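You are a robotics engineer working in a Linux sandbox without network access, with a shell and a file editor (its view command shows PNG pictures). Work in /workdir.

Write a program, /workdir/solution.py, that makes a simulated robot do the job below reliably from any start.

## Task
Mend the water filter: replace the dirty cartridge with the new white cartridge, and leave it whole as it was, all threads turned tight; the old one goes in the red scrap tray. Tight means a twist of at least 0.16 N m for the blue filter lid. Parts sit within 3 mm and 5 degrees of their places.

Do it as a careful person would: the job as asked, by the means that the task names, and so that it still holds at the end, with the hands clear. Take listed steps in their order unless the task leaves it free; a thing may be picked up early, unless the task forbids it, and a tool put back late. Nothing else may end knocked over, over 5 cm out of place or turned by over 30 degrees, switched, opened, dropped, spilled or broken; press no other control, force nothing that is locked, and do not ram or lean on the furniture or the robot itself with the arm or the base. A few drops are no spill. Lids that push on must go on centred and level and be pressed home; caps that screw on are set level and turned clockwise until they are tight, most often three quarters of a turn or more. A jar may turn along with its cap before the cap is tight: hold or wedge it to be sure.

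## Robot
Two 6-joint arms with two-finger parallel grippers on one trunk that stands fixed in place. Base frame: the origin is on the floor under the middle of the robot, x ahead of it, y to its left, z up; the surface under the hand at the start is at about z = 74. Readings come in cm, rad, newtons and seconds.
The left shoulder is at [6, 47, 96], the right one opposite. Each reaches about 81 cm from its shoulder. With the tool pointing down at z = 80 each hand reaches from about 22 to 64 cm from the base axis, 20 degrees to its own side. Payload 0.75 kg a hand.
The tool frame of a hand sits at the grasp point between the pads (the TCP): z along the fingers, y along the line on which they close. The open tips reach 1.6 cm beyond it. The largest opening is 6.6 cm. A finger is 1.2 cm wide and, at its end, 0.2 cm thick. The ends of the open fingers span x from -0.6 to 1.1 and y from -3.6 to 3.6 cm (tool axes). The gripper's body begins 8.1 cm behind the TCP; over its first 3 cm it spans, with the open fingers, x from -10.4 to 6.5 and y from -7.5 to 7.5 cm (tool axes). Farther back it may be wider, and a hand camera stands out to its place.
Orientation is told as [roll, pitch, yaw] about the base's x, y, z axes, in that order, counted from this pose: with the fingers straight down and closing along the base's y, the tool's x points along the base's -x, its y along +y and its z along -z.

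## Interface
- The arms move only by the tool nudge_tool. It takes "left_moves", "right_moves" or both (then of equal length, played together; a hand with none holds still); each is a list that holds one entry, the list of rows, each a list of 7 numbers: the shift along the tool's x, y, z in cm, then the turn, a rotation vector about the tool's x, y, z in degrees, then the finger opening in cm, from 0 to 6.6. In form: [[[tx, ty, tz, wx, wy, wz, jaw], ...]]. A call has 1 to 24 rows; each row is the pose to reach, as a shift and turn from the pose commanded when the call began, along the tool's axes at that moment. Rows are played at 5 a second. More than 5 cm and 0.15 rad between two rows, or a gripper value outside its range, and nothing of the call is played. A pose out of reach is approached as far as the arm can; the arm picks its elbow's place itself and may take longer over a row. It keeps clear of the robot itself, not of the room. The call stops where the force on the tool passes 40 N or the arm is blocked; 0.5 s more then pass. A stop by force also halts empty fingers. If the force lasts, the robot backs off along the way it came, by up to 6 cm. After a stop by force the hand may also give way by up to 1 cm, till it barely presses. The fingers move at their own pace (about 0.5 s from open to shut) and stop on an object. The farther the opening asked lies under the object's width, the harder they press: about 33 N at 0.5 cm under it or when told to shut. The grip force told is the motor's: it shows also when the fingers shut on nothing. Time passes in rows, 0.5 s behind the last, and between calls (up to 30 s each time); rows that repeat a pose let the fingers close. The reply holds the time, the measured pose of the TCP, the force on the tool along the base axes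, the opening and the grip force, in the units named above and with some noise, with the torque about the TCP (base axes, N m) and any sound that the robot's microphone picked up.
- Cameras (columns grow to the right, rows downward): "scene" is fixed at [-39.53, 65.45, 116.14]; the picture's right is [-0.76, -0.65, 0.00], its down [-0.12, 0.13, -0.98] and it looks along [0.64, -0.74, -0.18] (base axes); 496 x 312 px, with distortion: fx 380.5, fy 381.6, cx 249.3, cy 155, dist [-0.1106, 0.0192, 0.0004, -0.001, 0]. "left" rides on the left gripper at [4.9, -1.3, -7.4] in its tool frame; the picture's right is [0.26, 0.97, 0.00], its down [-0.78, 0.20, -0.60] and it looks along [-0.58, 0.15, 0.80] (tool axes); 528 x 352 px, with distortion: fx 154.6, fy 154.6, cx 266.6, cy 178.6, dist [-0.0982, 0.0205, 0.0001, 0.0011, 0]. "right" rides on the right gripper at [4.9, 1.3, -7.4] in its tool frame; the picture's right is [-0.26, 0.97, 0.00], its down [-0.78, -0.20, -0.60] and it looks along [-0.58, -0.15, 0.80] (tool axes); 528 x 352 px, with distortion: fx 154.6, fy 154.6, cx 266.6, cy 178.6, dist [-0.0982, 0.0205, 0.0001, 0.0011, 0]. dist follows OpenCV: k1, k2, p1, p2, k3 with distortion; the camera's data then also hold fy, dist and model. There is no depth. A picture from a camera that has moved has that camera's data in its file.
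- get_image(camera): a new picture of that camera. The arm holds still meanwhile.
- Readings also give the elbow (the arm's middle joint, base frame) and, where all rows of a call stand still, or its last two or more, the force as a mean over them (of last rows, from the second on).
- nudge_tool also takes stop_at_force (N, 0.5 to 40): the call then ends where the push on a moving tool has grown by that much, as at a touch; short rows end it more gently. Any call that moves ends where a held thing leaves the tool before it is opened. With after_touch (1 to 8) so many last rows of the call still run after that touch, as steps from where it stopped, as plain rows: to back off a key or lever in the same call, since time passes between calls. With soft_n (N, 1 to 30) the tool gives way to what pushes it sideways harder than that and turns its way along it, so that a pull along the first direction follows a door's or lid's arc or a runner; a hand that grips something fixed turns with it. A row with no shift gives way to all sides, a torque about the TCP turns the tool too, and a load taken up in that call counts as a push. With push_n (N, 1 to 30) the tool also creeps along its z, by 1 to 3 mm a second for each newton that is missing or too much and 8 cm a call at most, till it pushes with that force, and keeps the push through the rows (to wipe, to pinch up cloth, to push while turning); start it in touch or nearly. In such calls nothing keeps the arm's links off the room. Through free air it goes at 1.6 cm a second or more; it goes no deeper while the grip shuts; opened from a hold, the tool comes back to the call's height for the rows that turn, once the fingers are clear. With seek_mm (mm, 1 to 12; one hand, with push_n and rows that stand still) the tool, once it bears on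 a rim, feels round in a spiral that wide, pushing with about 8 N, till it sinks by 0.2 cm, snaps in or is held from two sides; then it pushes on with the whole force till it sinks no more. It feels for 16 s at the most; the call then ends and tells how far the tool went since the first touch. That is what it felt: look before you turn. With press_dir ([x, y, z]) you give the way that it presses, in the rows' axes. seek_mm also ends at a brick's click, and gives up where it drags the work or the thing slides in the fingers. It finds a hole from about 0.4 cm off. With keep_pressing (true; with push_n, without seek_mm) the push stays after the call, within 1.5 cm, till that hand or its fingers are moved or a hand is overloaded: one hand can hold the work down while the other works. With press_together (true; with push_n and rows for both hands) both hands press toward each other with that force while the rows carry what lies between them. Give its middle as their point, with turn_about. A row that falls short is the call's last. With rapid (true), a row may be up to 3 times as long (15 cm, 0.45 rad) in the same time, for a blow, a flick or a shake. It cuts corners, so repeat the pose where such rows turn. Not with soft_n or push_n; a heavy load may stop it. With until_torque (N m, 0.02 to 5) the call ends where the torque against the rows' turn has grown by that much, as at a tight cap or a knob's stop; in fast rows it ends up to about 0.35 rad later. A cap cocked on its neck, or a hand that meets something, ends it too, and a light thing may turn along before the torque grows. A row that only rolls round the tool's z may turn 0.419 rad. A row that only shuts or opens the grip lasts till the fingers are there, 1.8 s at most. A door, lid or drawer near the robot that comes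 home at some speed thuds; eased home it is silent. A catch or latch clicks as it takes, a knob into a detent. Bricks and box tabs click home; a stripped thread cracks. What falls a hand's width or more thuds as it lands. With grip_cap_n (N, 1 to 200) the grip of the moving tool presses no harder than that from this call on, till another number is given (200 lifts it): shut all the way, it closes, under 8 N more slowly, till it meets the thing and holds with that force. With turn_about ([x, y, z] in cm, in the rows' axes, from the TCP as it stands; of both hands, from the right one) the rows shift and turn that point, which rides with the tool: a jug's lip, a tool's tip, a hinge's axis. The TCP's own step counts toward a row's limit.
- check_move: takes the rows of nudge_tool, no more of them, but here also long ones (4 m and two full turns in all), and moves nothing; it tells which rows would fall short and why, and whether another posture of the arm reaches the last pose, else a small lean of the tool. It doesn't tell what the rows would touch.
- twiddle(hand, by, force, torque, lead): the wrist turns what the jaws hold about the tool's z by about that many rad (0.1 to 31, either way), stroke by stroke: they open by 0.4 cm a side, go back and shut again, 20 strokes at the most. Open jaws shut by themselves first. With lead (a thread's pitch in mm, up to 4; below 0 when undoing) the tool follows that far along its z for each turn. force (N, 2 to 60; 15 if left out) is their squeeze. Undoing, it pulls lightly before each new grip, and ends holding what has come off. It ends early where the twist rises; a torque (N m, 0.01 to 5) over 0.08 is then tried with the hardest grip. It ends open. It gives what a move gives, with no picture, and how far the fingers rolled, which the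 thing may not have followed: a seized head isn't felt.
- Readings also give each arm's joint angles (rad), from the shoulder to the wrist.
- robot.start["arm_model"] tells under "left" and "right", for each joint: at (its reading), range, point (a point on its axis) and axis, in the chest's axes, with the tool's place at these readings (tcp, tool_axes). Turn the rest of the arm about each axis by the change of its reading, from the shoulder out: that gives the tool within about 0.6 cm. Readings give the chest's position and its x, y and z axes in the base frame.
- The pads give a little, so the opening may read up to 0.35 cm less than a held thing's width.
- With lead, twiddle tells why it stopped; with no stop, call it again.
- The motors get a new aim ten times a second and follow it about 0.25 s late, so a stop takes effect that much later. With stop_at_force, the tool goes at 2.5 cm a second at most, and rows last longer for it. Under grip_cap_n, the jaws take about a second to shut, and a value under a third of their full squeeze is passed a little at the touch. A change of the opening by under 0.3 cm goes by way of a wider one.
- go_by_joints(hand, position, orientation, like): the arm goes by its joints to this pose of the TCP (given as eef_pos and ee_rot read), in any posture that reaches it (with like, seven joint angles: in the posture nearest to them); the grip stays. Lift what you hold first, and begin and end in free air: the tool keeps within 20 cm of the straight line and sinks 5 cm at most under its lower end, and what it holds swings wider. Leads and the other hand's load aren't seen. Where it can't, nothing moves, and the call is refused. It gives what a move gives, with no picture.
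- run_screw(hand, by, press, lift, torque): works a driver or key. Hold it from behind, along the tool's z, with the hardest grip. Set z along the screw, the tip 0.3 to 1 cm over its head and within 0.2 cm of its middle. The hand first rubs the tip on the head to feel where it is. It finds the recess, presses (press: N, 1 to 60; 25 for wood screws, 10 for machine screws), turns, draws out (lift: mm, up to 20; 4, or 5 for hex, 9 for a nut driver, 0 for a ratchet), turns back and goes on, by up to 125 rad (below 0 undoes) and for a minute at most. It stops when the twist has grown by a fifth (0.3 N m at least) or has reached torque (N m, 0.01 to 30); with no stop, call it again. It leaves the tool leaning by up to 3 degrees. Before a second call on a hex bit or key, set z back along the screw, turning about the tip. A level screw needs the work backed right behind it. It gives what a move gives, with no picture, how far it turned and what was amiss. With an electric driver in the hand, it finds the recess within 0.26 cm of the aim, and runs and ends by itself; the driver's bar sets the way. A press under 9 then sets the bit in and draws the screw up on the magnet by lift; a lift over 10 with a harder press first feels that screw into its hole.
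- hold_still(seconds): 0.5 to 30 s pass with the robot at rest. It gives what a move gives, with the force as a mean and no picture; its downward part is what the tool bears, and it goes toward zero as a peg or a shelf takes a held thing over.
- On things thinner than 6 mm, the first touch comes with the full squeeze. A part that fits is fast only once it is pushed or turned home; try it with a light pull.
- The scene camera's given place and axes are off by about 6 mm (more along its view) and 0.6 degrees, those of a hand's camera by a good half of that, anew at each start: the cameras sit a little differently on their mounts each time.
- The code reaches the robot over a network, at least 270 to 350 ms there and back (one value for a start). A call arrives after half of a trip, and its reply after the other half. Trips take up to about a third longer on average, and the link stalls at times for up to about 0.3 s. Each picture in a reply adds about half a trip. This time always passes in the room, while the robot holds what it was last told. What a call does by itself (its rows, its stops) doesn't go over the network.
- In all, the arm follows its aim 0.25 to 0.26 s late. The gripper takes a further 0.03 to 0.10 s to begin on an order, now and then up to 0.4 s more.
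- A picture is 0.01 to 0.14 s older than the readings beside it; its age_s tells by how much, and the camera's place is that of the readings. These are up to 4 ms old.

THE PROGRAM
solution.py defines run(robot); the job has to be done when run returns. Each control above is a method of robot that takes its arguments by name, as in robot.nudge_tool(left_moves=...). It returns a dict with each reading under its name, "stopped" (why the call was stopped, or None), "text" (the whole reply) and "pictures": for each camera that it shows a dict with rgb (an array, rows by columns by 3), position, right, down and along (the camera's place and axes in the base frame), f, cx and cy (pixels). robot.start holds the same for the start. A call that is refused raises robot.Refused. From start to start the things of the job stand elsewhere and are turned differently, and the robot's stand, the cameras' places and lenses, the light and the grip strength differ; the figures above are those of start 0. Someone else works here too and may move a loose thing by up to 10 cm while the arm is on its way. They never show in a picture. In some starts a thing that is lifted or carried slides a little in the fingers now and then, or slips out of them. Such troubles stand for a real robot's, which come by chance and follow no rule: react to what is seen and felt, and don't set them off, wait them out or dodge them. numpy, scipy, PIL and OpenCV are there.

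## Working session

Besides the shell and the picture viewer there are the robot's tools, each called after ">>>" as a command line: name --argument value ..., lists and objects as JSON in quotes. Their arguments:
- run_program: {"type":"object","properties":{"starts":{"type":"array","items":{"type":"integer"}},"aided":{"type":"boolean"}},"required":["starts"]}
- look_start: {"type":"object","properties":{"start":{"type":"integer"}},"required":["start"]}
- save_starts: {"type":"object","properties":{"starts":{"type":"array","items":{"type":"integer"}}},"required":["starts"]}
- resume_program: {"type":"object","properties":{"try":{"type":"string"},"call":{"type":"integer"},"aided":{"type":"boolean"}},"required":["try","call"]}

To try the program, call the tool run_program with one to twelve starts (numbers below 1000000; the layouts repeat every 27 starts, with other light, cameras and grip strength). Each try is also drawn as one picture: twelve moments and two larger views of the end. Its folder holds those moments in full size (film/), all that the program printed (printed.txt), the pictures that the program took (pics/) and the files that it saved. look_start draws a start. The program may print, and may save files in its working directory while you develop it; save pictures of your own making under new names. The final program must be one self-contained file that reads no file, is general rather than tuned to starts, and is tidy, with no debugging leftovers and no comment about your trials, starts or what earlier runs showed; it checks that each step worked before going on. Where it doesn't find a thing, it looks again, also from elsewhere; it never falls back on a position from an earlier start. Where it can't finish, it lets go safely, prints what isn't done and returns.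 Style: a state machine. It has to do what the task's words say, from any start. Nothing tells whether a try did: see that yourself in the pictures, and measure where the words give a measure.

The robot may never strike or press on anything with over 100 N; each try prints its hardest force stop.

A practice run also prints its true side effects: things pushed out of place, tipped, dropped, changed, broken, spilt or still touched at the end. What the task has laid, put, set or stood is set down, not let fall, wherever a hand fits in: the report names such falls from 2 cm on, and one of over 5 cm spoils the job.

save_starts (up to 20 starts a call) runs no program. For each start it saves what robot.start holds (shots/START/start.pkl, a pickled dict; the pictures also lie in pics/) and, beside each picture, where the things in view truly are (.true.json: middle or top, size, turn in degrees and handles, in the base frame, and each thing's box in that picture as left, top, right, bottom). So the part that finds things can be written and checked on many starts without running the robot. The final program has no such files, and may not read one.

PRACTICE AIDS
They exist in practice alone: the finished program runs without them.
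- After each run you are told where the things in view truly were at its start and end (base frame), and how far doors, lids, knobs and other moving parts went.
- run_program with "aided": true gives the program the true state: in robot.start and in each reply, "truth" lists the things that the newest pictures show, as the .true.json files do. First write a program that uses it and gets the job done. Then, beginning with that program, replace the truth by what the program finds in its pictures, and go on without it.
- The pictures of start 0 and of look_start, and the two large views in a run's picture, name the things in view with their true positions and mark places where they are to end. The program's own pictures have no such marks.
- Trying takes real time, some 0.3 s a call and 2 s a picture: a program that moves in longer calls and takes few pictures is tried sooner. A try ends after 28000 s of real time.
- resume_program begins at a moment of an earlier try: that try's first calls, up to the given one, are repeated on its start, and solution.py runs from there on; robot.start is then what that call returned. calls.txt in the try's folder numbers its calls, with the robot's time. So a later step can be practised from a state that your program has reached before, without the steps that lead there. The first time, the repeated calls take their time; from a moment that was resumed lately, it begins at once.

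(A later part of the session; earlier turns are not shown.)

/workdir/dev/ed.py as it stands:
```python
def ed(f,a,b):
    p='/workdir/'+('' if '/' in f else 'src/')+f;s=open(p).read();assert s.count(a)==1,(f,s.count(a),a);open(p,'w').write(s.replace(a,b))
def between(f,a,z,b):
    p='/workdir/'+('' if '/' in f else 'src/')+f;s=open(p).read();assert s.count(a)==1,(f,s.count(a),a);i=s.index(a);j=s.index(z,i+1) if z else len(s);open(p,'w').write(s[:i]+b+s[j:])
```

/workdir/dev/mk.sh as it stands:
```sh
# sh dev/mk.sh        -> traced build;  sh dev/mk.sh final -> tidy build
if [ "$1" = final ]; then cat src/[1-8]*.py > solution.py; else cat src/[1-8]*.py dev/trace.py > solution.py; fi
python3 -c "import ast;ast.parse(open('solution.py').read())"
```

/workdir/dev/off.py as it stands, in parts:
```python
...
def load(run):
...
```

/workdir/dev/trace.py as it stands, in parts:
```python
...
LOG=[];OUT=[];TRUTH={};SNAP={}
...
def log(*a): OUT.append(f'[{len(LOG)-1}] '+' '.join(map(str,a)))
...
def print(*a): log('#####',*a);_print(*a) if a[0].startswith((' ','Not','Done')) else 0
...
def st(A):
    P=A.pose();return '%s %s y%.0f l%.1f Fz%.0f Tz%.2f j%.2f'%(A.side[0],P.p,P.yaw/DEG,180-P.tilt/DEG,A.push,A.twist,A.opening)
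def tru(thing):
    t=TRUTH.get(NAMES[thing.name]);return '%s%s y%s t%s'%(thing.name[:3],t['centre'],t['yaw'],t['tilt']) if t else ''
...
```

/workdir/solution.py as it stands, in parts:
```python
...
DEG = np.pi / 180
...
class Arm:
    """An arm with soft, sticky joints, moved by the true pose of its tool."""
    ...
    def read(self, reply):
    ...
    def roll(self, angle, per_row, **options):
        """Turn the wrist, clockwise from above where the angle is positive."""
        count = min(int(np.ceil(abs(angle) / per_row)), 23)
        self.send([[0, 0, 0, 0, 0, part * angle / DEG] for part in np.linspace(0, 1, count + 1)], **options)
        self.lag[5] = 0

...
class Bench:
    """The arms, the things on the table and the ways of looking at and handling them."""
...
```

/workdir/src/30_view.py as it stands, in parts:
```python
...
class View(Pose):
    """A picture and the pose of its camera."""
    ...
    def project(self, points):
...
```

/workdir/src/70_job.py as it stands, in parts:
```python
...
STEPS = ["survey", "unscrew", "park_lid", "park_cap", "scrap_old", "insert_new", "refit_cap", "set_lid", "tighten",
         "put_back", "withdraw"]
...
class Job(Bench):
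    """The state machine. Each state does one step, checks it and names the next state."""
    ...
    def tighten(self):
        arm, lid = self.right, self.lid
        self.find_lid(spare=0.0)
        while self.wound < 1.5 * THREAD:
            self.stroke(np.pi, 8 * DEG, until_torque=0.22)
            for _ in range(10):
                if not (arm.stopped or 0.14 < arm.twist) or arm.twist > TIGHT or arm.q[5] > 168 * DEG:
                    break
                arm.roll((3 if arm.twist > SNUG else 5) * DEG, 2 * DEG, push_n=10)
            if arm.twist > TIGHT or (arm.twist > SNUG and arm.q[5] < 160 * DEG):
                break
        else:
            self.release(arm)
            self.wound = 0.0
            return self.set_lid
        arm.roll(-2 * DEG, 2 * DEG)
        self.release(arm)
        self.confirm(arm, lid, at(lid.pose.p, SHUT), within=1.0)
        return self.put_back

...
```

```bash
cd /workdir && cp solution.py old/solution_026.py && cp -r src old/src_026 && cat dev/drop.py dev/moved.py dev/res.py
```

```text
# ---- dev: fake slips
_lu=Bench.line_up;DROPS=[];DONE=set()
def lu(s,arm,p,*a,**k):
    if not DROPS: DROPS.append(np.random.default_rng(int(abs(sum(LOG[0][2]['right_eef_pos']))*100)+SEED))
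    rng=DROPS[0];key=s.step.__name__
    if key not in DONE and key in WHICH and rng.random()<WHICH[key]:
        DONE.add(key);t=arm.load
        for _ in range(300):
            q=arm.pose().p+(p-arm.pose().p)*rng.random()+np.r_[rng.normal(size=2)*(2+_/30),0]
            if apart(q,s.housing.pose.p)>NEAR and 28<apart(q,arm.shoulder)<58 and q[0]>30 and all(apart(q,o.pose.p)>6 for o in s.standing() if o is not s.tray): break
        s.travel(arm,(upright(q,arm.heading(q)-arm.hold.yaw)@arm.hold).level(min(arm.pose().p[2],74+arm.hold.p[2]+rng.uniform(6,15))))
        arm.jaw=min(arm.width+.8,6.6);arm.send([[0,rng.normal()*.8,0,0,0,0]]);arm.grip(0);log('DROPPED',tru(t))
        arm.move(arm.pose().raised(.5))
    DONE.add(key)
    return _lu(s,arm,p,*a,**k)
Bench.line_up=lu

# ---- dev: fake moves (the belief is shifted)
RNG=[];MOVED=set()
def shove(J,t):
    if not RNG: RNG.append(np.random.default_rng(int(abs(sum(LOG[0][2]['left_eef_pos']))*100)+SEED))
    rng=RNG[0];key=J.step.__name__,t.name
    if key in MOVED or J.step.__name__=='put_back': return
    MOVED.add(key)
    if rng.random()>ODDS: return
    t=min([o for o in J.standing() if apart(o.pose.p,t.pose.p)<1.5],key=lambda o:o.pose.p[2])
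    for _ in range(200):
        p=t.pose.p+turn(UP*rng.uniform(0,7))[:,0]*rng.uniform(4,10)
        if p[0]>29 and apart(p,J.right.shoulder)<max(57,apart(t.pose.p,J.right.shoulder)) and all(o.gap(p)>t.radius+1 for o in J.standing() if apart(o.pose.p,t.pose.p)>1.5):
            b=t.pose.p;t.pose=upright(p,t.pose.yaw+rng.normal()*.3);J.move_along(t,b);log('SHOVED',t.name,p-b);return
_tk=Bench.take;_ls=Bench.locate_site
def tk(s,arm,t,*a,**k): shove(s,t) if not isinstance(t,Fallen) else 0;return _tk(s,arm,t,*a,**k)
def ls(s,arm,t,*a,**k): shove(s,t);return _ls(s,arm,t,*a,**k)
Bench.take=tk;Bench.locate_site=ls
"python3 dev/res.py run call state [extra.py]: build a solution.py that resumes in that state"
import pickle,sys,os,base64,zlib,numpy as np
run,call,state=sys.argv[1],int(sys.argv[2]),sys.argv[3]
L=pickle.load(open(f'/workdir/runs/{run}/log.pkl','rb'));arms=L[min(call+1,len(L)-1)][3];truth={}
for n,k,o,s in L[:call+1]: truth.update({t['name']:t for t in o.get('truth',[])})
snap=room=None
if os.path.exists(f'/workdir/runs/{run}/snap.pkl'):
    S,room=pickle.load(open(f'/workdir/runs/{run}/snap.pkl','rb'));snap=S[min(call+1,len(L)-1)];room=room.astype(np.float16)
st0=dict(L[0][2]);st0['pictures']={k:{**p,'rgb':p['rgb'][:9,:9]} for k,p in st0['pictures'].items()};st0=base64.b64encode(pickle.dumps(st0))
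blob=base64.b64encode(zlib.compress(pickle.dumps((arms,truth,snap,room))))
os.system('cd /workdir && sh dev/mk.sh')
open('/workdir/solution.py','a').write(f'''
import base64,zlib
def resumed(J):
    arms,truth,snap,room=pickle.loads(zlib.decompress(base64.b64decode({blob!r})))
    T={{t.name:t for t in J.things}}
    for k in truth: TRUTH.setdefault(k,truth[k])
    for a in J.arms:
        e,l,h=arms[a.side];a.errors=e;a.load=l and T[l];a.hold=h and Pose(*h);a.width=a.opening;a.jaw=0 if l else OPEN
        if snap: a.lag,_,a.width=snap[3][a.side]
    for t in J.things:
        if snap: t.pose=snap[0][t.name] and Pose(*snap[0][t.name])
        else:
            u=truth.get(NAMES[t.name]);t.pose=u and upright(at(u['centre'],u['foot_top_z'][0]+(.9 if t is J.cap else 0)),u['yaw']*DEG)
    J.room=np.full(Table.GRID.shape[:2],20.) if room is None else room.astype(float)
    if snap: J.wound,J.drawn=snap[1:3]
    return J.{state}
Job.survey=resumed
def init2(s,r):
    now=r.start;r.start=pickle.loads(base64.b64decode({st0!r}));LOG[0]=('start',{{}},r.start,None);init(s,r)
    for a in s.arms:a.read(now)
Job.__init__=init2
'''+(open(sys.argv[4]).read() if len(sys.argv)>4 else ''))
```

```bash
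cd /workdir && python3 dev/slides.py runs/01[5-9]* runs/02[0-24]* 2>&1 | cut -c1-120 | awk '/^0/{h=$0;n++;next}{if(h){print h;h=""};print}END{print n" runs"}' | sed 's/  */ /g' | head -120
```

```text
015_start34 grip 32
 [111] lid slid [ 0.36 0.46 -0.63] tilt 0->1 t+14s move [ -6.94 -11.82 -0.27] Fz1.0 j1.1
 [291] lid slid [ 0.21 -0.22 -0.64] tilt 1->3 t+13s move [ 4.74 -6.53 -1.75] Fz3.4 j1.1
015_start36 grip 22
 [90] lid slid [ 1.35 0.6 -0.73] tilt 0->1 t+13s move [15.1 -4.33 0.25] Fz-5.3 j1.12
015_start40 grip 27
 [170] new cartridge slid at first [ 0.09 0. -1.55] tilt 1 move [0.05 0.08 2.15] []
015_start41 grip 27
 [290] lid slid [-0.82 -0.58 -2.75] tilt 1->1 t+3s move [0.25 0.3 1.35] Fz-2.1 j0.0
 [302] lid slid [-25.16 63.96 -88.68] tilt 0->127 t+6s move [-0.06 -0.06 17.18] Fz2.1 j0.0
 MOVED lid [302-303] [11.3 54.5 8.9]->[48. 68.3 3. ] y-148.0
 MOVED lid [303-304] [48. 68.3 3. ]->[61.1 76.5 3. ] y-148.0
 MOVED lid [304-306] [61.1 76.5 3. ]->[63.8 78.2 3. ] y-148.0
015_start42 grip 24
 [212] centring cap slid [ 0.04 0.23 -16.98] tilt 2->0 t+4s move [ 0.17 -0.11 14.37] Fz-4.0 j0.0
 [251] lid slid [-0.13 0.09 -1.39] tilt 0->3 t+4s move [-0.2 -0.09 17.5 ] Fz-4.1 j1.1
 [254] lid slid [ -8.44 15.71 -17.42] tilt 2->86 t+10s move [-3.08 12.68 -1.09] Fz3.1 j0.0
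 MOVED lid [254-255] [26.9 12. 77.6]->[40.6 22.4 77.1] y-115.0
015_start44 grip 33
 [115] centring cap slid [-0. -0.16 -0.43] tilt 0->1 t+6s move [-13.36 15.88 0.43] Fz-3.2 j1.23
016_start41 grip 27
 [120] lid slid at first [ 0.07 0.03 -0.58] tilt 2 move [-0.19 -0.03 1.69] []
 [121] lid slid [ 0. -0.03 -0.83] tilt 2->1 t+3s move [0.21 0.03 0.93] Fz-5.3 j5.75
 [331] lid slid [-0.1 -0.03 -0.57] tilt 0->1 t+36s move [-3.58 8.28 1.26] Fz-5.3 j5.7
016_start42 grip 24
 [113] lid slid [-0.02 0.06 -1.57] tilt 0->2 t+4s move [-0.09 0.04 1.87] Fz-4.5 j5.7
016_start45 grip 30
 [102] lid slid at first [ 0.1 0.11 -0.28] tilt 3 move [-0.12 -0.03 1.59] []
016_start47 grip 22
 MOVED lid [258-259] [ 50.2 -15.4 90.7]->[43.1 -1.7 77.4] y150.0
 MOVED lid [259-260] [43.1 -1.7 77.4]->[40.4 0.8 77. ] y150.0
016_start48 grip 33
 MOVED lid [304-305] [ 48.1 -14.5 90.7]->[ 46.9 -17.4 91.5] y-129.0
016_start50 grip 33
 [170] old cartridge slid at first [ 0.32 0.21 -1.75] tilt 0 move [-0.16 -0.15 1.75] []
Traceback (most recent call last):
 File "/workdir/dev/slides.py", line 4, in <module>
 L=pickle.load(open(f'{run}/log.pkl','rb'));rob=types.SimpleNamespace(start=L[0][2]);A={s:Arm(rob,s) for s in('right'
 ~~~~^^^^^^^^^^^^^^^^^^^^^^^
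FileNotFoundError: [Errno 2] No such file or directory: 'runs/017_start47/log.pkl'
22 runs
```

```bash
cd /workdir && D=$(for d in runs/019* runs/02[0-24]*; do [ -f $d/log.pkl ] && echo $d; done); python3 dev/slides.py $D 2>&1 | cut -c1-120 | awk '/^0/{h=$0;n++;next}{if(h){print h;h=""};print}END{print n" runs"}' | sed 's/  */ /g' | head -70
```

```text
019_start34 grip 32
 [182] old cartridge slid at first [ 0.07 -0.08 -1.02] tilt 0 move [-0.19 0.02 1.14] []
019_start41 grip 27
 [131] lid slid [-0.2 -0.18 -2.36] tilt 0->16 t+9s move [-11.62 6.64 0.45] Fz-0.4 j5.83
019_start52 grip 33
 [182] old cartridge slid at first [-0.02 -0.16 -1.28] tilt 1 move [0.03 0.06 2.38] []
020_start47 grip 22
 [1] lid slid at first [-10.74 -21.94 17.19] tilt 1 move [ 5.31 23.12 -16.52] []
021_start47 grip 20
 [1] lid slid at first [-10.68 -21.85 17.31] tilt 1 move [ 5.29 23.07 -16.37] []
022_start56 grip 24
 [96] lid slid at first [-0. 0. -1.27] tilt 2 move [-0.22 -0.12 1.68] []
022_start62 grip 24
 [168] old cartridge slid [ 0.08 -0.06 -2.45] tilt 1->1 t+4s move [-0.02 0.29 0.84] Fz-6.3 j3.69
024_start61 grip 26
 MOVED lid [336-337] [ 39.7 -25.8 77.8]->[ 38.7 -28.7 77.8] y-104.0
024_start66 grip 33
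 MOVED lid [297-298] [ 35.6 -19. 77.8]->[ 35.5 -15.7 77.8] y-143.0
 MOVED lid [298-300] [ 35.5 -15.7 77.8]->[ 35.5 -11.4 77.8] y-143.0
26 runs
```

```bash
cd /workdir && python3 - <<'E'
import sys; sys.path.insert(0,'dev')
from ed import *
ed('70_job.py','''        arm.roll(-2 * DEG, 2 * DEG)
''','''        print(f"  the lid bears a twist of {arm.twist:.2f} N m")
        arm.roll(-2 * DEG, 2 * DEG)
''')
E
cat > dev/drop2.py <<'E'

# ---- dev: fake slips in mid-carry. TARGETS: step -> (first, last) index of the loaded move in which it falls
_send=Arm.send;_seize=Bench.seize;DR=dict(rng=None,n=None,armed=False)
def seize2(s,arm,t,*a):
    _seize(s,arm,t,*a)
    if DR['rng'] is None: DR['rng']=np.random.default_rng(int(abs(sum(LOG[0][2]['right_eef_pos']))*100)+SEED)
    key=s.step.__name__
    if DR['armed'] and key in TARGETS and t is not s.housing: DR['n']=int(DR['rng'].integers(*TARGETS[key]));DR['armed']=False
def send2(s,rows,**o):
    if s.load and DR['n'] is not None and not o:
        DR['n']-=1
        if DR['n']<0:
            DR['n']=None;rows=list(rows)[:19];k=int(DR['rng'].integers(len(rows)));rows=rows[:k+3]+[rows[:k+3][-1]]*5
            R=[np.r_[r,min(s.width+.9,6.6) if k<=i<k+3 else 0].round(4).tolist() for i,r in enumerate(rows)]
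            s.read(s.robot.nudge_tool(**{s.side+'_moves':[R]}));s.read(s.robot.hold_still(seconds=1));s.robot.get_image(camera='scene');log('DROPPED',st(s),tru(s.load));return
    _send(s,rows,**o)
Arm.send=send2;Bench.seize=seize2
def chain(names):
    "run these states one after the other, one drop in each"
    todo=list(names);orig={n:getattr(Job,n) for n in set(names)}
    def make(n):
        def f(J):
            r=orig[n](J)
            if STEPS.index(r.__name__)<=STEPS.index(n): return r
            log('STEP OK',n);todo.pop(0);DR['armed']=True;DR['n']=None
            return getattr(J,todo[0]) if todo else J.withdraw
        f.__name__=n;return f
    for n in orig: setattr(Job,n,make(n))
E
cat > dev/capdrop.py <<'E'
_rc=Job.refit_cap
def refit_cap(J):
    J.new,J.old=J.old,J.new
    try: return _rc(J)
    finally: J.new,J.old=J.old,J.new
Job.refit_cap=refit_cap
TARGETS=dict(park_cap=(0,6),refit_cap=(0,6))
chain(['park_lid']+['park_cap','refit_cap']*2)
E
sh dev/mk.sh; (echo "SEED=1"; cat dev/drop2.py dev/capdrop.py) >> solution.py; python3 -c "import solution"
```

```text
(no output)
```

>>> run_program --starts '[55,57,58,60,63,70]' --aided true

```text
start 55: the program ran to its end; ended at 590 s after 331 calls; force stops 0; side effects: none; picture: runs/027_start55/film.png
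truly, at the start (base frame, cm): water filter housing middle [46.2, -13.2, 80.5], turned -119.0 degrees; white cartridge middle [49.3, 3.9, 80.1], turned -66.0 degrees; blue filter lid middle [46.2, -13.2, 89.7], turned -119.0 degrees; dirty cartridge middle [46.2, -13.2, 83.7], turned -119.0 degrees; scrap tray top [39.0, -32.0, 74.4], turned -90.0 degrees; cap holder middle [30.0, 2.0, 75.1], turned -90.0 degrees; red scrap tray middle [39.0, -32.0, 75.5], turned -90.0 degrees; brown pizza box lid flap middle [40.5, 26.2, 74.1], turned to 0.0 degrees (shut 90.0, open 0.0); brown pizza box right lid wing middle [29.2, 37.7, 74.1], turned to 0.0 degrees (shut 90.0, open 0.0); brown pizza box lid middle [40.5, 38.0, 74.1], turned to 0.0 degrees (shut 90.0, open 0.0); leaflet middle [70.2, -39.0, 87.3], turned -88.0 degrees
truly, at the end (base frame, cm): water filter housing middle [46.1, -12.8, 80.5], turned -121.0 degrees; white cartridge middle [49.3, 3.9, 80.1], turned -66.0 degrees; yellow centring cap middle [37.0, -4.4, 75.2], turned -145.0 degrees; blue filter lid middle [33.8, -8.3, 77.8], turned -38.0 degrees; dirty cartridge middle [46.1, -12.8, 83.7], turned -121.0 degrees; scrap tray top [39.0, -32.0, 74.4], turned -90.0 degrees; brown pizza box lid middle [40.5, 38.0, 74.1], turned to 0.0 degrees (shut 90.0, open 0.0); red scrap tray middle [39.0, -32.0, 75.5], turned -90.0 degrees; brown pizza box right lid wing middle [29.2, 37.7, 74.1], turned to 0.0 degrees (shut 90.0, open 0.0); brown pizza box lid flap middle [40.5, 26.2, 74.1], turned to 0.0 degrees (shut 90.0, open 0.0); brown pizza box left lid wing middle [51.8, 37.7, 74.1], turned to 0.0 degrees (shut 90.0, open 0.0); leaflet middle [70.2, -39.0, 87.3], turned -88.0 degrees
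truly, parts that move: brown pizza box lid flap turns from 90 (shut) to 0 (open) degrees: 0 at the start, 0 to 0 on the way, 0 at the end; brown pizza box right lid wing turns from 90 (shut) to 0 (open) degrees: 0 at the start, 0 to 0 on the way, 0 at the end; brown pizza box lid turns from 90 (shut) to 0 (open) degrees: 0 at the start, 0 to 0 on the way, 0 at the end; brown pizza box left lid wing turns from 90 (shut) to 0 (open) degrees: 0 at the start, 0 to 0 on the way, 0 at the end; brown pizza box back wall turns from 90 (shut) to 0 (open) degrees: -0 at the start, -0 to -0 on the way, -0 at the end; brown pizza box left back ear turns from 90 (shut) to 0 (open) degrees: 0 at the start, 0 to 0 on the way, 0 at the end; brown pizza box right back ear turns from 90 (shut) to 0 (open) degrees: 0 at the start, 0 to 0 on the way, 0 at the end; brown pizza box right side turns from 90 (shut) to 0 (open) degrees: 0 at the start, 0 to 0 on the way, 0 at the end
  the centring cap slipped out of the hand
  the centring cap is not to be seen
  the centring cap is not to be seen
  the centring cap is not to be seen
  the centring cap is not to be seen
Not done: park_cap, scrap_old, insert_new, refit_cap, set_lid, tighten, put_back, withdraw

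start 57: the program ran to its end; ended at 770 s after 412 calls; force stops 0; side effects: none; picture: runs/027_start57/film.png
truly, at the start (base frame, cm): water filter housing middle [31.3, -19.4, 80.5], turned -99.0 degrees; white cartridge middle [37.4, 2.9, 80.1], turned 154.0 degrees; blue filter lid middle [31.3, -19.4, 89.7], turned -99.0 degrees; dirty cartridge middle [31.3, -19.4, 83.7], turned -99.0 degrees; scrap tray top [39.0, -37.0, 74.4], turned -90.0 degrees; brown pizza box back wall middle [40.5, 45.3, 74.1], turned to -0.0 degrees (shut 90.0, open 0.0); red scrap tray middle [39.0, -37.0, 75.5], turned -90.0 degrees; brown pizza box middle [40.5, 58.2, 74.1], turned 180.0 degrees; brown pizza box right back ear middle [28.2, 45.4, 74.1], turned to 0.0 degrees (shut 90.0, open 0.0); brown pizza box left back ear middle [52.8, 45.4, 74.1], turned to 0.0 degrees (shut 90.0, open 0.0); brown pizza box lid middle [40.5, 33.0, 74.1], turned to 0.0 degrees (shut 90.0, open 0.0); brown pizza box right side middle [28.2, 58.2, 74.1], turned to 0.0 degrees (shut 90.0, open 0.0); brown pizza box left side middle [52.8, 58.2, 74.1], turned to 0.0 degrees (shut 90.0, open 0.0); brown pizza box right lid wing middle [29.2, 32.7, 74.1], turned to 0.0 degrees (shut 90.0, open 0.0); brown pizza box left lid wing middle [51.8, 32.7, 74.1], turned to 0.0 degrees (shut 90.0, open 0.0); leaflet middle [70.9, 58.0, 87.3], turned -90.0 degrees
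truly, at the end (base frame, cm): water filter housing middle [31.3, -19.4, 80.5], turned -99.0 degrees; white cartridge middle [37.4, 2.9, 80.1], turned 154.0 degrees; yellow centring cap middle [28.7, -15.1, 76.2], turned -106.0 degrees; blue filter lid middle [44.7, -21.4, 77.8], turned -31.0 degrees; dirty cartridge middle [31.3, -19.4, 83.7], turned -99.0 degrees; scrap tray top [39.0, -37.0, 74.4], turned -90.0 degrees; red scrap tray middle [39.0, -37.0, 75.5], turned -90.0 degrees; brown pizza box right lid wing middle [29.2, 32.7, 74.1], turned to 0.0 degrees (shut 90.0, open 0.0); brown pizza box right back ear middle [28.2, 45.4, 74.1], turned to 0.0 degrees (shut 90.0, open 0.0); brown pizza box lid middle [40.5, 33.0, 74.1], turned to 0.0 degrees (shut 90.0, open 0.0); brown pizza box back wall middle [40.5, 45.3, 74.1], turned to -0.0 degrees (shut 90.0, open 0.0); brown pizza box lid flap middle [40.5, 21.2, 74.1], turned to 0.0 degrees (shut 90.0, open 0.0); brown pizza box left lid wing middle [51.8, 32.7, 74.1], turned to 0.0 degrees (shut 90.0, open 0.0); brown pizza box left back ear middle [52.8, 45.4, 74.1], turned to 0.0 degrees (shut 90.0, open 0.0); brown pizza box middle [40.5, 58.2, 74.1], turned 180.0 degrees; leaflet middle [66.4, -44.8, 87.3], turned -93.0 degrees
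truly, parts that move: brown pizza box back wall turns from 90 (shut) to 0 (open) degrees: -0 at the start, -0 to -0 on the way, -0 at the end; brown pizza box right back ear turns from 90 (shut) to 0 (open) degrees: 0 at the start, 0 to 0 on the way, 0 at the end; brown pizza box left back ear turns from 90 (shut) to 0 (open) degrees: 0 at the start, 0 to 0 on the way, 0 at the end; brown pizza box lid turns from 90 (shut) to 0 (open) degrees: 0 at the start, 0 to 0 on the way, 0 at the end; brown pizza box right side turns from 90 (shut) to 0 (open) degrees: 0 at the start, 0 to 0 on the way, 0 at the end; brown pizza box left side turns from 90 (shut) to 0 (open) degrees: 0 at the start, 0 to 0 on the way, 0 at the end; brown pizza box right lid wing turns from 90 (shut) to 0 (open) degrees: 0 at the start, 0 to 0 on the way, 0 at the end; brown pizza box left lid wing turns from 90 (shut) to 0 (open) degrees: 0 at the start, 0 to 0 on the way, 0 at the end
  the centring cap slipped out of the hand
  the centring cap slipped out of the hand
  the centring cap slipped out of the hand
  the left hand cannot get at the fallen centring cap
  the left hand cannot get at the fallen centring cap
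  the left hand cannot get at the fallen centring cap
  the left hand cannot get at the fallen centring cap
Not done: park_cap, scrap_old, insert_new, refit_cap, set_lid, tighten, put_back, withdraw

start 58: the program ran to its end; ended at 745 s after 454 calls; force stops 0; side effects: none; picture: runs/027_start58/film.png
truly, at the start (base frame, cm): water filter housing middle [50.2, -18.8, 80.5], turned -111.0 degrees; white cartridge middle [55.7, 5.5, 80.1], turned -85.0 degrees; blue filter lid middle [50.2, -18.8, 89.7], turned -111.0 degrees; dirty cartridge middle [50.2, -18.8, 83.7], turned -111.0 degrees; scrap tray top [44.0, -37.0, 74.4], turned -90.0 degrees; cap holder middle [35.0, -3.0, 75.1], turned -90.0 degrees; red scrap tray middle [44.0, -37.0, 75.5], turned -90.0 degrees; brown pizza box lid flap middle [45.5, 21.2, 74.1], turned to 0.0 degrees (shut 90.0, open 0.0); brown pizza box right lid wing middle [34.2, 32.7, 74.1], turned to 0.0 degrees (shut 90.0, open 0.0)
truly, at the end (base frame, cm): water filter housing middle [50.3, -18.8, 80.5], turned -110.0 degrees; white cartridge middle [55.7, 5.5, 80.1], turned -85.0 degrees; yellow centring cap middle [50.3, -18.8, 90.1], turned -20.0 degrees; blue filter lid middle [37.3, -15.4, 77.8], turned -36.0 degrees; dirty cartridge middle [50.3, -18.8, 83.7], turned -110.0 degrees; scrap tray top [44.0, -37.0, 74.4], turned -90.0 degrees; brown pizza box right lid wing middle [34.2, 32.7, 74.1], turned to 0.0 degrees (shut 90.0, open 0.0); red scrap tray middle [44.0, -37.0, 75.5], turned -90.0 degrees; brown pizza box right back ear middle [33.2, 45.4, 74.1], turned to 0.0 degrees (shut 90.0, open 0.0); brown pizza box lid middle [45.5, 33.0, 74.1], turned to 0.0 degrees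 (shut 90.0, open 0.0); brown pizza box back wall middle [45.5, 45.3, 74.1], turned to -0.0 degrees (shut 90.0, open 0.0); brown pizza box right side middle [33.2, 58.2, 74.1], turned to 0.0 degrees (shut 90.0, open 0.0); brown pizza box lid flap middle [45.5, 21.2, 74.1], turned to 0.0 degrees (shut 90.0, open 0.0); brown pizza box middle [45.5, 58.2, 74.1], turned 180.0 degrees; brown pizza box left lid wing middle [56.8, 32.7, 74.1], turned to 0.0 degrees (shut 90.0, open 0.0); brown pizza box left back ear middle [57.8, 45.4, 74.1], turned to 0.0 degrees (shut 90.0, open 0.0)
truly, parts that move: brown pizza box lid flap turns from 90 (shut) to 0 (open) degrees: 0 at the start, 0 to 0 on the way, 0 at the end; brown pizza box right lid wing turns from 90 (shut) to 0 (open) degrees: 0 at the start, 0 to 0 on the way, 0 at the end; brown pizza box lid turns from 90 (shut) to 0 (open) degrees: 0 at the start, 0 to 0 on the way, 0 at the end; brown pizza box left lid wing turns from 90 (shut) to 0 (open) degrees: 0 at the start, 0 to 0 on the way, 0 at the end; brown pizza box back wall turns from 90 (shut) to 0 (open) degrees: -0 at the start, -0 to -0 on the way, -0 at the end; brown pizza box right back ear turns from 90 (shut) to 0 (open) degrees: 0 at the start, 0 to 0 on the way, 0 at the end; brown pizza box left back ear turns from 90 (shut) to 0 (open) degrees: 0 at the start, 0 to 0 on the way, 0 at the end; brown pizza box right side turns from 90 (shut) to 0 (open) degrees: 0 at the start, 0 to 0 on the way, 0 at the end
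  the centring cap slipped out of the hand
  the centring cap slipped out of the hand
  the centring cap slipped out of the hand
  the centring cap slipped out of the hand

start 60: the program ran to its end; ended at 827 s after 465 calls; force stops 0; side effects: wf cap on the floor; picture: runs/027_start60/film.png
truly, at the start (base frame, cm): water filter housing middle [37.1, -12.3, 80.5], turned -66.0 degrees; white cartridge middle [57.4, 9.9, 80.1], turned -120.0 degrees; blue filter lid middle [37.1, -12.3, 89.7], turned -66.0 degrees; dirty cartridge middle [37.1, -12.3, 83.7], turned -66.0 degrees; scrap tray top [44.0, -32.0, 74.4], turned -90.0 degrees; cap holder middle [35.0, 2.0, 75.1], turned -90.0 degrees; red scrap tray middle [44.0, -32.0, 75.5], turned -90.0 degrees; brown pizza box lid flap middle [45.5, 26.2, 74.1], turned to 0.0 degrees (shut 90.0, open 0.0)
truly, at the end (base frame, cm): water filter housing middle [37.1, -12.3, 80.5], turned -66.0 degrees; white cartridge middle [57.4, 9.9, 80.1], turned -120.0 degrees; blue filter lid middle [51.0, -12.9, 77.8], turned 3.0 degrees; dirty cartridge middle [37.1, -12.2, 83.7], turned -66.0 degrees; scrap tray top [44.0, -32.0, 74.4], turned -90.0 degrees; brown pizza box right lid wing middle [34.2, 37.7, 74.1], turned to 0.0 degrees (shut 90.0, open 0.0); red scrap tray middle [44.0, -32.0, 75.5], turned -90.0 degrees; brown pizza box lid middle [45.5, 38.0, 74.1], turned to 0.0 degrees (shut 90.0, open 0.0); brown pizza box right back ear middle [33.2, 50.4, 74.1], turned to 0.0 degrees (shut 90.0, open 0.0); brown pizza box lid flap middle [45.5, 26.2, 74.1], turned to 0.0 degrees (shut 90.0, open 0.0); brown pizza box back wall middle [45.5, 50.3, 74.1], turned to -0.0 degrees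 (shut 90.0, open 0.0); brown pizza box left lid wing middle [56.8, 37.7, 74.1], turned to 0.0 degrees (shut 90.0, open 0.0); leaflet middle [72.0, -39.5, 87.3], turned -87.0 degrees
truly, parts that move: brown pizza box lid flap turns from 90 (shut) to 0 (open) degrees: 0 at the start, 0 to 0 on the way, 0 at the end; brown pizza box right lid wing turns from 90 (shut) to 0 (open) degrees: 0 at the start, 0 to 0 on the way, 0 at the end; brown pizza box lid turns from 90 (shut) to 0 (open) degrees: 0 at the start, 0 to 0 on the way, 0 at the end; brown pizza box left lid wing turns from 90 (shut) to 0 (open) degrees: 0 at the start, 0 to 0 on the way, 0 at the end; brown pizza box back wall turns from 90 (shut) to 0 (open) degrees: -0 at the start, -0 to -0 on the way, -0 at the end; brown pizza box left back ear turns from 90 (shut) to 0 (open) degrees: 0 at the start, 0 to 0 on the way, 0 at the end; brown pizza box right back ear turns from 90 (shut) to 0 (open) degrees: 0 at the start, 0 to 0 on the way, 0 at the end; brown pizza box right side turns from 90 (shut) to 0 (open) degrees: 0 at the start, 0 to 0 on the way, 0 at the end
  the centring cap slipped out of the hand
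  the centring cap slipped out of the hand
  the centring cap is not to be seen
  the centring cap is not to be seen
  the centring cap is not to be seen
  the centring cap is not to be seen
Not done: refit_cap, set_lid, tighten, put_back, withdraw

start 63: the program ran to its end; ended at 720 s after 404 calls; force stops 0; side effects: none; picture: runs/027_start63/film.png
truly, at the start (base frame, cm): water filter housing middle [37.7, -18.8, 80.5], turned -72.0 degrees; white cartridge middle [54.2, 13.6, 80.1], turned -83.0 degrees; blue filter lid middle [37.7, -18.8, 89.7], turned -72.0 degrees; dirty cartridge middle [37.7, -18.8, 83.7], turned -72.0 degrees; scrap tray top [44.0, -37.0, 74.4], turned -90.0 degrees; cap holder middle [35.0, -3.0, 75.1], turned -90.0 degrees; red scrap tray middle [44.0, -37.0, 75.5], turned -90.0 degrees; brown pizza box lid flap middle [45.5, 21.2, 74.1], turned to 0.0 degrees (shut 90.0, open 0.0); brown pizza box right lid wing middle [34.2, 32.7, 74.1], turned to 0.0 degrees (shut 90.0, open 0.0)
truly, at the end (base frame, cm): water filter housing middle [37.8, -18.7, 80.5], turned -72.0 degrees; white cartridge middle [54.2, 13.6, 80.1], turned -83.0 degrees; yellow centring cap middle [34.3, 22.7, 75.3], turned 131.0 degrees; blue filter lid middle [49.8, -13.0, 77.8], turned 54.0 degrees; dirty cartridge middle [37.8, -18.7, 83.7], turned -72.0 degrees; scrap tray top [44.0, -37.0, 74.4], turned -90.0 degrees; brown pizza box right lid wing middle [34.2, 32.7, 74.1], turned to 0.0 degrees (shut 90.0, open 0.0); red scrap tray middle [44.0, -37.0, 75.5], turned -90.0 degrees; brown pizza box right back ear middle [33.2, 45.4, 74.1], turned to 0.0 degrees (shut 90.0, open 0.0); brown pizza box lid middle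 [45.5, 33.0, 74.1], turned to 0.0 degrees (shut 90.0, open 0.0); brown pizza box back wall middle [45.5, 45.3, 74.1], turned to -0.0 degrees (shut 90.0, open 0.0); brown pizza box lid flap middle [45.5, 21.2, 74.1], turned to 0.0 degrees (shut 90.0, open 0.0); brown pizza box middle [45.5, 58.2, 74.1], turned -180.0 degrees; brown pizza box left lid wing middle [56.8, 32.7, 74.1], turned to 0.0 degrees (shut 90.0, open 0.0); brown pizza box left back ear middle [57.8, 45.4, 74.1], turned to 0.0 degrees (shut 90.0, open 0.0); brown pizza box left side middle [57.8, 58.2, 74.1], turned to 0.0 degrees (shut 90.0, open 0.0)
truly, parts that move: brown pizza box lid flap turns from 90 (shut) to 0 (open) degrees: 0 at the start, 0 to 0 on the way, 0 at the end; brown pizza box right lid wing turns from 90 (shut) to 0 (open) degrees: 0 at the start, 0 to 0 on the way, 0 at the end; brown pizza box lid turns from 90 (shut) to 0 (open) degrees: 0 at the start, 0 to 0 on the way, 0 at the end; brown pizza box left lid wing turns from 90 (shut) to 0 (open) degrees: 0 at the start, 0 to 0 on the way, 0 at the end; brown pizza box back wall turns from 90 (shut) to 0 (open) degrees: -0 at the start, -0 to -0 on the way, -0 at the end; brown pizza box right back ear turns from 90 (shut) to 0 (open) degrees: 0 at the start, 0 to 0 on the way, 0 at the end; brown pizza box left back ear turns from 90 (shut) to 0 (open) degrees: 0 at the start, 0 to 0 on the way, 0 at the end; brown pizza box left side turns from 90 (shut) to 0 (open) degrees: 0 at the start, 0 to 0 on the way, 0 at the end
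  the centring cap slipped out of the hand
  the centring cap slipped out of the hand
  the centring cap is not to be seen
  the centring cap is not to be seen
  the centring cap is not to be seen
  the centring cap is not to be seen
Not done: refit_cap, set_lid, tighten, put_back, withdraw

start 70: the program ran to its end; ended at 538 s after 272 calls; force stops 0; side effects: none; picture: runs/027_start70/film.png
truly, at the start (base frame, cm): water filter housing middle [43.7, -10.7, 80.5], turned -92.0 degrees; white cartridge middle [49.2, 5.2, 80.1], turned 168.0 degrees; blue filter lid middle [43.7, -10.7, 89.7], turned -92.0 degrees; dirty cartridge middle [43.7, -10.7, 83.7], turned -92.0 degrees; scrap tray top [45.3, -27.7, 74.4], turned 92.0 degrees; cap holder middle [30.0, -3.0, 75.1], turned -90.0 degrees; brown pizza box lid flap middle [40.5, 21.2, 74.1], turned to 0.0 degrees (shut 90.0, open 0.0); brown pizza box right lid wing middle [29.2, 32.7, 74.1], turned to 0.0 degrees (shut 90.0, open 0.0); brown pizza box lid middle [40.5, 33.1, 74.1], turned to 0.0 degrees (shut 90.0, open 0.0); red scrap tray middle [45.3, -27.7, 75.5], turned 92.0 degrees
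truly, at the end (base frame, cm): water filter housing middle [43.9, -10.8, 80.5], turned -91.0 degrees; white cartridge middle [49.2, 5.2, 80.1], turned 168.0 degrees; yellow centring cap middle [29.9, -7.5, 75.3], turned -119.0 degrees; blue filter lid middle [29.6, -12.8, 77.8], turned 2.0 degrees; dirty cartridge middle [43.8, -10.7, 83.7], turned -92.0 degrees; scrap tray top [45.3, -27.7, 74.4], turned 92.0 degrees; brown pizza box right lid wing middle [29.2, 32.7, 74.1], turned to 0.0 degrees (shut 90.0, open 0.0); brown pizza box lid middle [40.5, 33.1, 74.1], turned to 0.0 degrees (shut 90.0, open 0.0); brown pizza box right back ear middle [28.2, 45.4, 74.1], turned to 0.0 degrees (shut 90.0, open 0.0); brown pizza box back wall middle [40.5, 45.4, 74.1], turned to -0.0 degrees (shut 90.0, open 0.0); red scrap tray middle [45.3, -27.7, 75.5], turned 92.0 degrees; brown pizza box lid flap middle [40.5, 21.2, 74.1], turned to 0.0 degrees (shut 90.0, open 0.0); brown pizza box left lid wing middle [51.8, 32.7, 74.1], turned to 0.0 degrees (shut 90.0, open 0.0); brown pizza box left back ear middle [52.8, 45.4, 74.1], turned to 0.0 degrees (shut 90.0, open 0.0); brown pizza box right side middle [28.2, 58.2, 74.1], turned to 0.0 degrees (shut 90.0, open 0.0); brown pizza box middle [40.5, 58.2, 74.1], turned -180.0 degrees
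truly, parts that move: brown pizza box lid flap turns from 90 (shut) to 0 (open) degrees: 0 at the start, 0 to 0 on the way, 0 at the end; brown pizza box right lid wing turns from 90 (shut) to 0 (open) degrees: 0 at the start, 0 to 0 on the way, 0 at the end; brown pizza box lid turns from 90 (shut) to 0 (open) degrees: 0 at the start, 0 to 0 on the way, 0 at the end; brown pizza box left lid wing turns from 90 (shut) to 0 (open) degrees: 0 at the start, 0 to 0 on the way, 0 at the end; brown pizza box back wall turns from 90 (shut) to 0 (open) degrees: -0 at the start, -0 to -0 on the way, -0 at the end; brown pizza box right back ear turns from 90 (shut) to 0 (open) degrees: 0 at the start, 0 to 0 on the way, 0 at the end; brown pizza box left back ear turns from 90 (shut) to 0 (open) degrees: 0 at the start, 0 to 0 on the way, 0 at the end; brown pizza box right side turns from 90 (shut) to 0 (open) degrees: 0 at the start, 0 to 0 on the way, 0 at the end
  the centring cap slipped out of the hand
  the right hand cannot get at the centring cap
  the right hand cannot get at the centring cap
  the right hand cannot get at the centring cap
  the right hand cannot get at the centring cap
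Not done: park_cap, scrap_old, insert_new, refit_cap, set_lid, tighten, put_back, withdraw
```

```bash
cd /workdir && for d in runs/027*; do echo == $d; grep -E "DROPPED|find (fallen )?centring|STEP OK|seize.*cen" $d/dev.txt | sed 's/  */ /g; s/\[ /[/g; s/centring //' | awk '/DROPPED/{n=0} n++<4 || /STEP OK/' | tail -n +4| cut -c1-130; done
```

```text
== runs/027_start55
[130] DROPPED r [34.3 -3.34 95.14] y58 l7.6 Fz-1 Tz0.02 j0.00 cen[37.0, -4.4, 75.2] y-145.0 t180
[163] find cap NOT FOUND [0.35, 0.35, 0.35]
[163] find fallen cap NOT FOUND [0.41, 0.42, 0.41]
[166] find cap NOT FOUND [0.25, 0.23, 0.25]
== runs/027_start57
[129] DROPPED r [30.23 -3.35 79.4 ] y41 l6.3 Fz2 Tz-0.04 j0.00 cen[29.9, -3.0, 76.6] y-104.0 t0
[163] find cap [30.42 -3.19 76.3 ] y1 t0.0 | err [0.52 -0.19 -0. ] y-104.0 t0 [0.8]
[163] find fallen cap NOT FOUND [0.43, 0.44, 0.43]
[166] find cap [30.33 -3.01 76.3 ] y1 t0.0 | err [0.43 -0.01 -0. ] y-104.0 t0 [0.93]
[192] STEP OK park_cap
[211] DROPPED r [31.52 -19.67 93.71] y47 l7.1 Fz1 Tz0.00 j0.00 cen[31.3, -19.4, 90.1] y-90.0 t0
[244] find cap [31.71 -19.45 89.8 ] y1 t0.0 | err [0.41 -0.05 -0. ] y-90.0 t0 [0.67, 0.66, 0.67]
[244] find fallen cap NOT FOUND [0.18, 0.16, 0.18]
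[247] find cap [31.6 -19.48 89.8 ] y1 t0.0 | err [0.3 -0.08 -0. ] y-90.0 t0 [0.84]
[270] STEP OK refit_cap
[288] DROPPED r [30.18 -4.09 91.79] y46 l6.1 Fz-1 Tz0.03 j0.00 cen[28.7, -15.1, 76.2] y-106.0 t40
[322] find cap NOT FOUND [0.27, 0.26, 0.27]
[322] find fallen cap [28.85 -15.24 74. ] y112 t0.0 | err [0.15 -0.14 -0.88] y-106.0 t40 [0.49, 0.49, 0.49]
[352] find cap NOT FOUND [0.28, 0.3, 0.29]
== runs/027_start58
[129] DROPPED r [34.72 -6.27 92.75] y57 l7.5 Fz2 Tz0.02 j0.00 cen[35.9, -8.2, 75.3] y38.0 t28
[162] find cap [35.7 -7.57 74.9 ] y-0 t0.0 | err [-0.2 0.63 -0.1 ] y38.0 t28 [0.53, 0.55, 0.55]
[162] find fallen cap [35.53 -7.82 74. ] y46 t0.0 | err [-0.37 0.38 0.02] y38.0 t28 [0.41, 0.68, 0.41]
[165] find fallen cap [35.45 -7.78 74. ] y41 t0.0 | err [-0.45 0.42 0.02] y38.0 t28 [0.97]
[222] STEP OK park_cap
[234] DROPPED r [34.43 -2.99 81.22] y57 l7.0 Fz-3 Tz-0.01 j0.00 cen[34.7, -3.5, 76.6] y16.0 t0
[267] find cap [34.48 -3.18 76.3 ] y-2 t0.0 | err [-0.22 0.32 -0. ] y16.0 t0 [0.79]
[267] find fallen cap NOT FOUND [0.41, 0.44, 0.41]
[270] find cap [34.34 -3.07 76.3 ] y-1 t0.0 | err [-0.36 0.43 -0. ] y16.0 t0 [0.93]
[293] STEP OK refit_cap
[305] DROPPED r [49.97 -18.41 93.41] y33 l6.1 Fz-2 Tz0.00 j0.00 cen[50.3, -18.8, 90.1] y-9.0 t0
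[338] find cap [50.09 -18.29 89.8 ] y-0 t0.0 | err [-0.21 0.51 -0. ] y-9.0 t0 [0.79]
[338] find fallen cap NOT FOUND [0.17, 0.17, 0.17]
[341] find cap [50.11 -18.28 89.8 ] y-2 t0.0 | err [-0.19 0.52 -0. ] y-9.0 t0 [0.9]
[367] STEP OK park_cap
[391] DROPPED r [49.93 -18.46 93.1 ] y33 l6.2 Fz1 Tz0.00 j0.00 cen[50.4, -18.8, 90.1] y-21.0 t0
[426] find cap [50.09 -18.32 89.8 ] y-1 t0.0 | err [-0.31 0.48 0. ] y-21.0 t0 [0.82]
[426] find fallen cap NOT FOUND [0.15, 0.17, 0.15]
[429] find cap [50.16 -18.3 89.8 ] y2 t0.0 | err [-0.24 0.5 -0. ] y-21.0 t0 [0.88]
[452] STEP OK refit_cap
== runs/027_start60
[137] DROPPED r [35.01 2.01 81.82] y100 l6.7 Fz2 Tz-0.01 j0.00 cen[33.2, -4.2, 75.3] y-56.0 t28
[171] find cap [33.03 -3.95 74.9 ] y-2 t0.0 | err [-0.17 0.25 -0.1 ] y-56.0 t28 [0.33, 0.35, 0.35]
[171] find fallen cap [33.18 -3.96 74. ] y163 t0.0 | err [-0.02 0.24 0.02] y-56.0 t28 [0.78]
[174] find fallen cap [33.05 -4.01 74. ] y153 t0.0 | err [-0.15 0.19 0.02] y-56.0 t28 [0.89]
[241] STEP OK park_cap
[259] DROPPED r [36.94 -12.18 96.2 ] y48 l7.6 Fz3 Tz-0.02 j0.00 cen[-85.3, -15.6, 1.3] y104.0 t28
[292] find cap NOT FOUND []
[292] find fallen cap NOT FOUND []
[295] find cap NOT FOUND []
== runs/027_start63
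[123] DROPPED r [34.01 -6.65 94.51] y58 l6.9 Fz-2 Tz0.00 j0.00 cen[32.5, -7.3, 75.2] y77.0 t177
[156] find cap [31.66 -7.35 74.9 ] y-0 t0.0 | err [-0.84 -0.05 0. ] y77.0 t177 [0.38, 0.35, 0.33]
[156] find fallen cap NOT FOUND [0.46, 0.47, 0.46]
[159] find cap [31.63 -7.22 74.9 ] y0 t0.0 | err [-0.87 0.08 0. ] y77.0 t177 [0.84]
[187] STEP OK park_cap
[203] DROPPED r [36.86 -19.1 96.93] y43 l8.2 Fz-0 Tz0.04 j0.00 cen[34.3, 22.7, 75.3] y131.0 t28
[236] find cap NOT FOUND []
[236] find fallen cap NOT FOUND []
[239] find cap NOT FOUND []
== runs/027_start70
[123] DROPPED r [33.51 -6.6 95.08] y58 l7.2 Fz0 Tz0.02 j0.00 cen[29.9, -7.5, 75.3] y-119.0 t8
[156] find cap [30.32 -7.33 74.9 ] y-4 t0.0 | err [0.42 0.17 -0.1 ] y-119.0 t8 [0.31, 0.29, 0.3]
[156] find fallen cap NOT FOUND [0.38, 0.38, 0.38]
[185] find cap NOT FOUND [0.37, 0.22, 0.24]
```

```bash
cd /workdir && python3 - <<'E'
import pickle,numpy as np,cv2,sys
sys.path.insert(0,'old')
import solution_026 as S
tiles=[]
for run,rng in (('027_start63',range(157,166)),('027_start55',range(164,172)),('027_start57',range(164,170)),('027_start58',range(163,168)),('027_start70',range(150,158))):
    L=pickle.load(open(f'runs/{run}/log.pkl','rb'));k=0
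    for i in rng:
        n,kw,o,_=L[i]
        if n=='get_image' and kw['camera']=='right':
            t=[t for t in o['truth'] if t['name']=='yellow centring cap']
            if t and k<2:
                b=t[0].get('box') or t[0].get('boxes')
                if isinstance(b,dict): b=b['right']
                if b is None:
                    v=S.View(o['pictures']['right']);c=v.project(np.array(t[0]['centre']))
                else: c=np.array([(b[0]+b[2])/2,(b[1]+b[3])/2])
                im=cv2.getRectSubPix(np.asarray(o['pictures']['right']['rgb'],np.uint8),(100,100),tuple(map(float,c)))
                im=cv2.resize(im,(250,250),interpolation=cv2.INTER_CUBIC);cv2.putText(im,f'{run[-2:]}:{i} t{t[0]["tilt"]}',(4,16),0,.5,(255,255,255),1);tiles.append(im);k+=1
tiles+=[tiles[0]*0]*(-len(tiles)%5)
cv2.imwrite('view/capdown.png',np.vstack([np.hstack(tiles[i:i+5]) for i in range(0,len(tiles),5)])[...,::-1])
E
```

```text
(no output)
```

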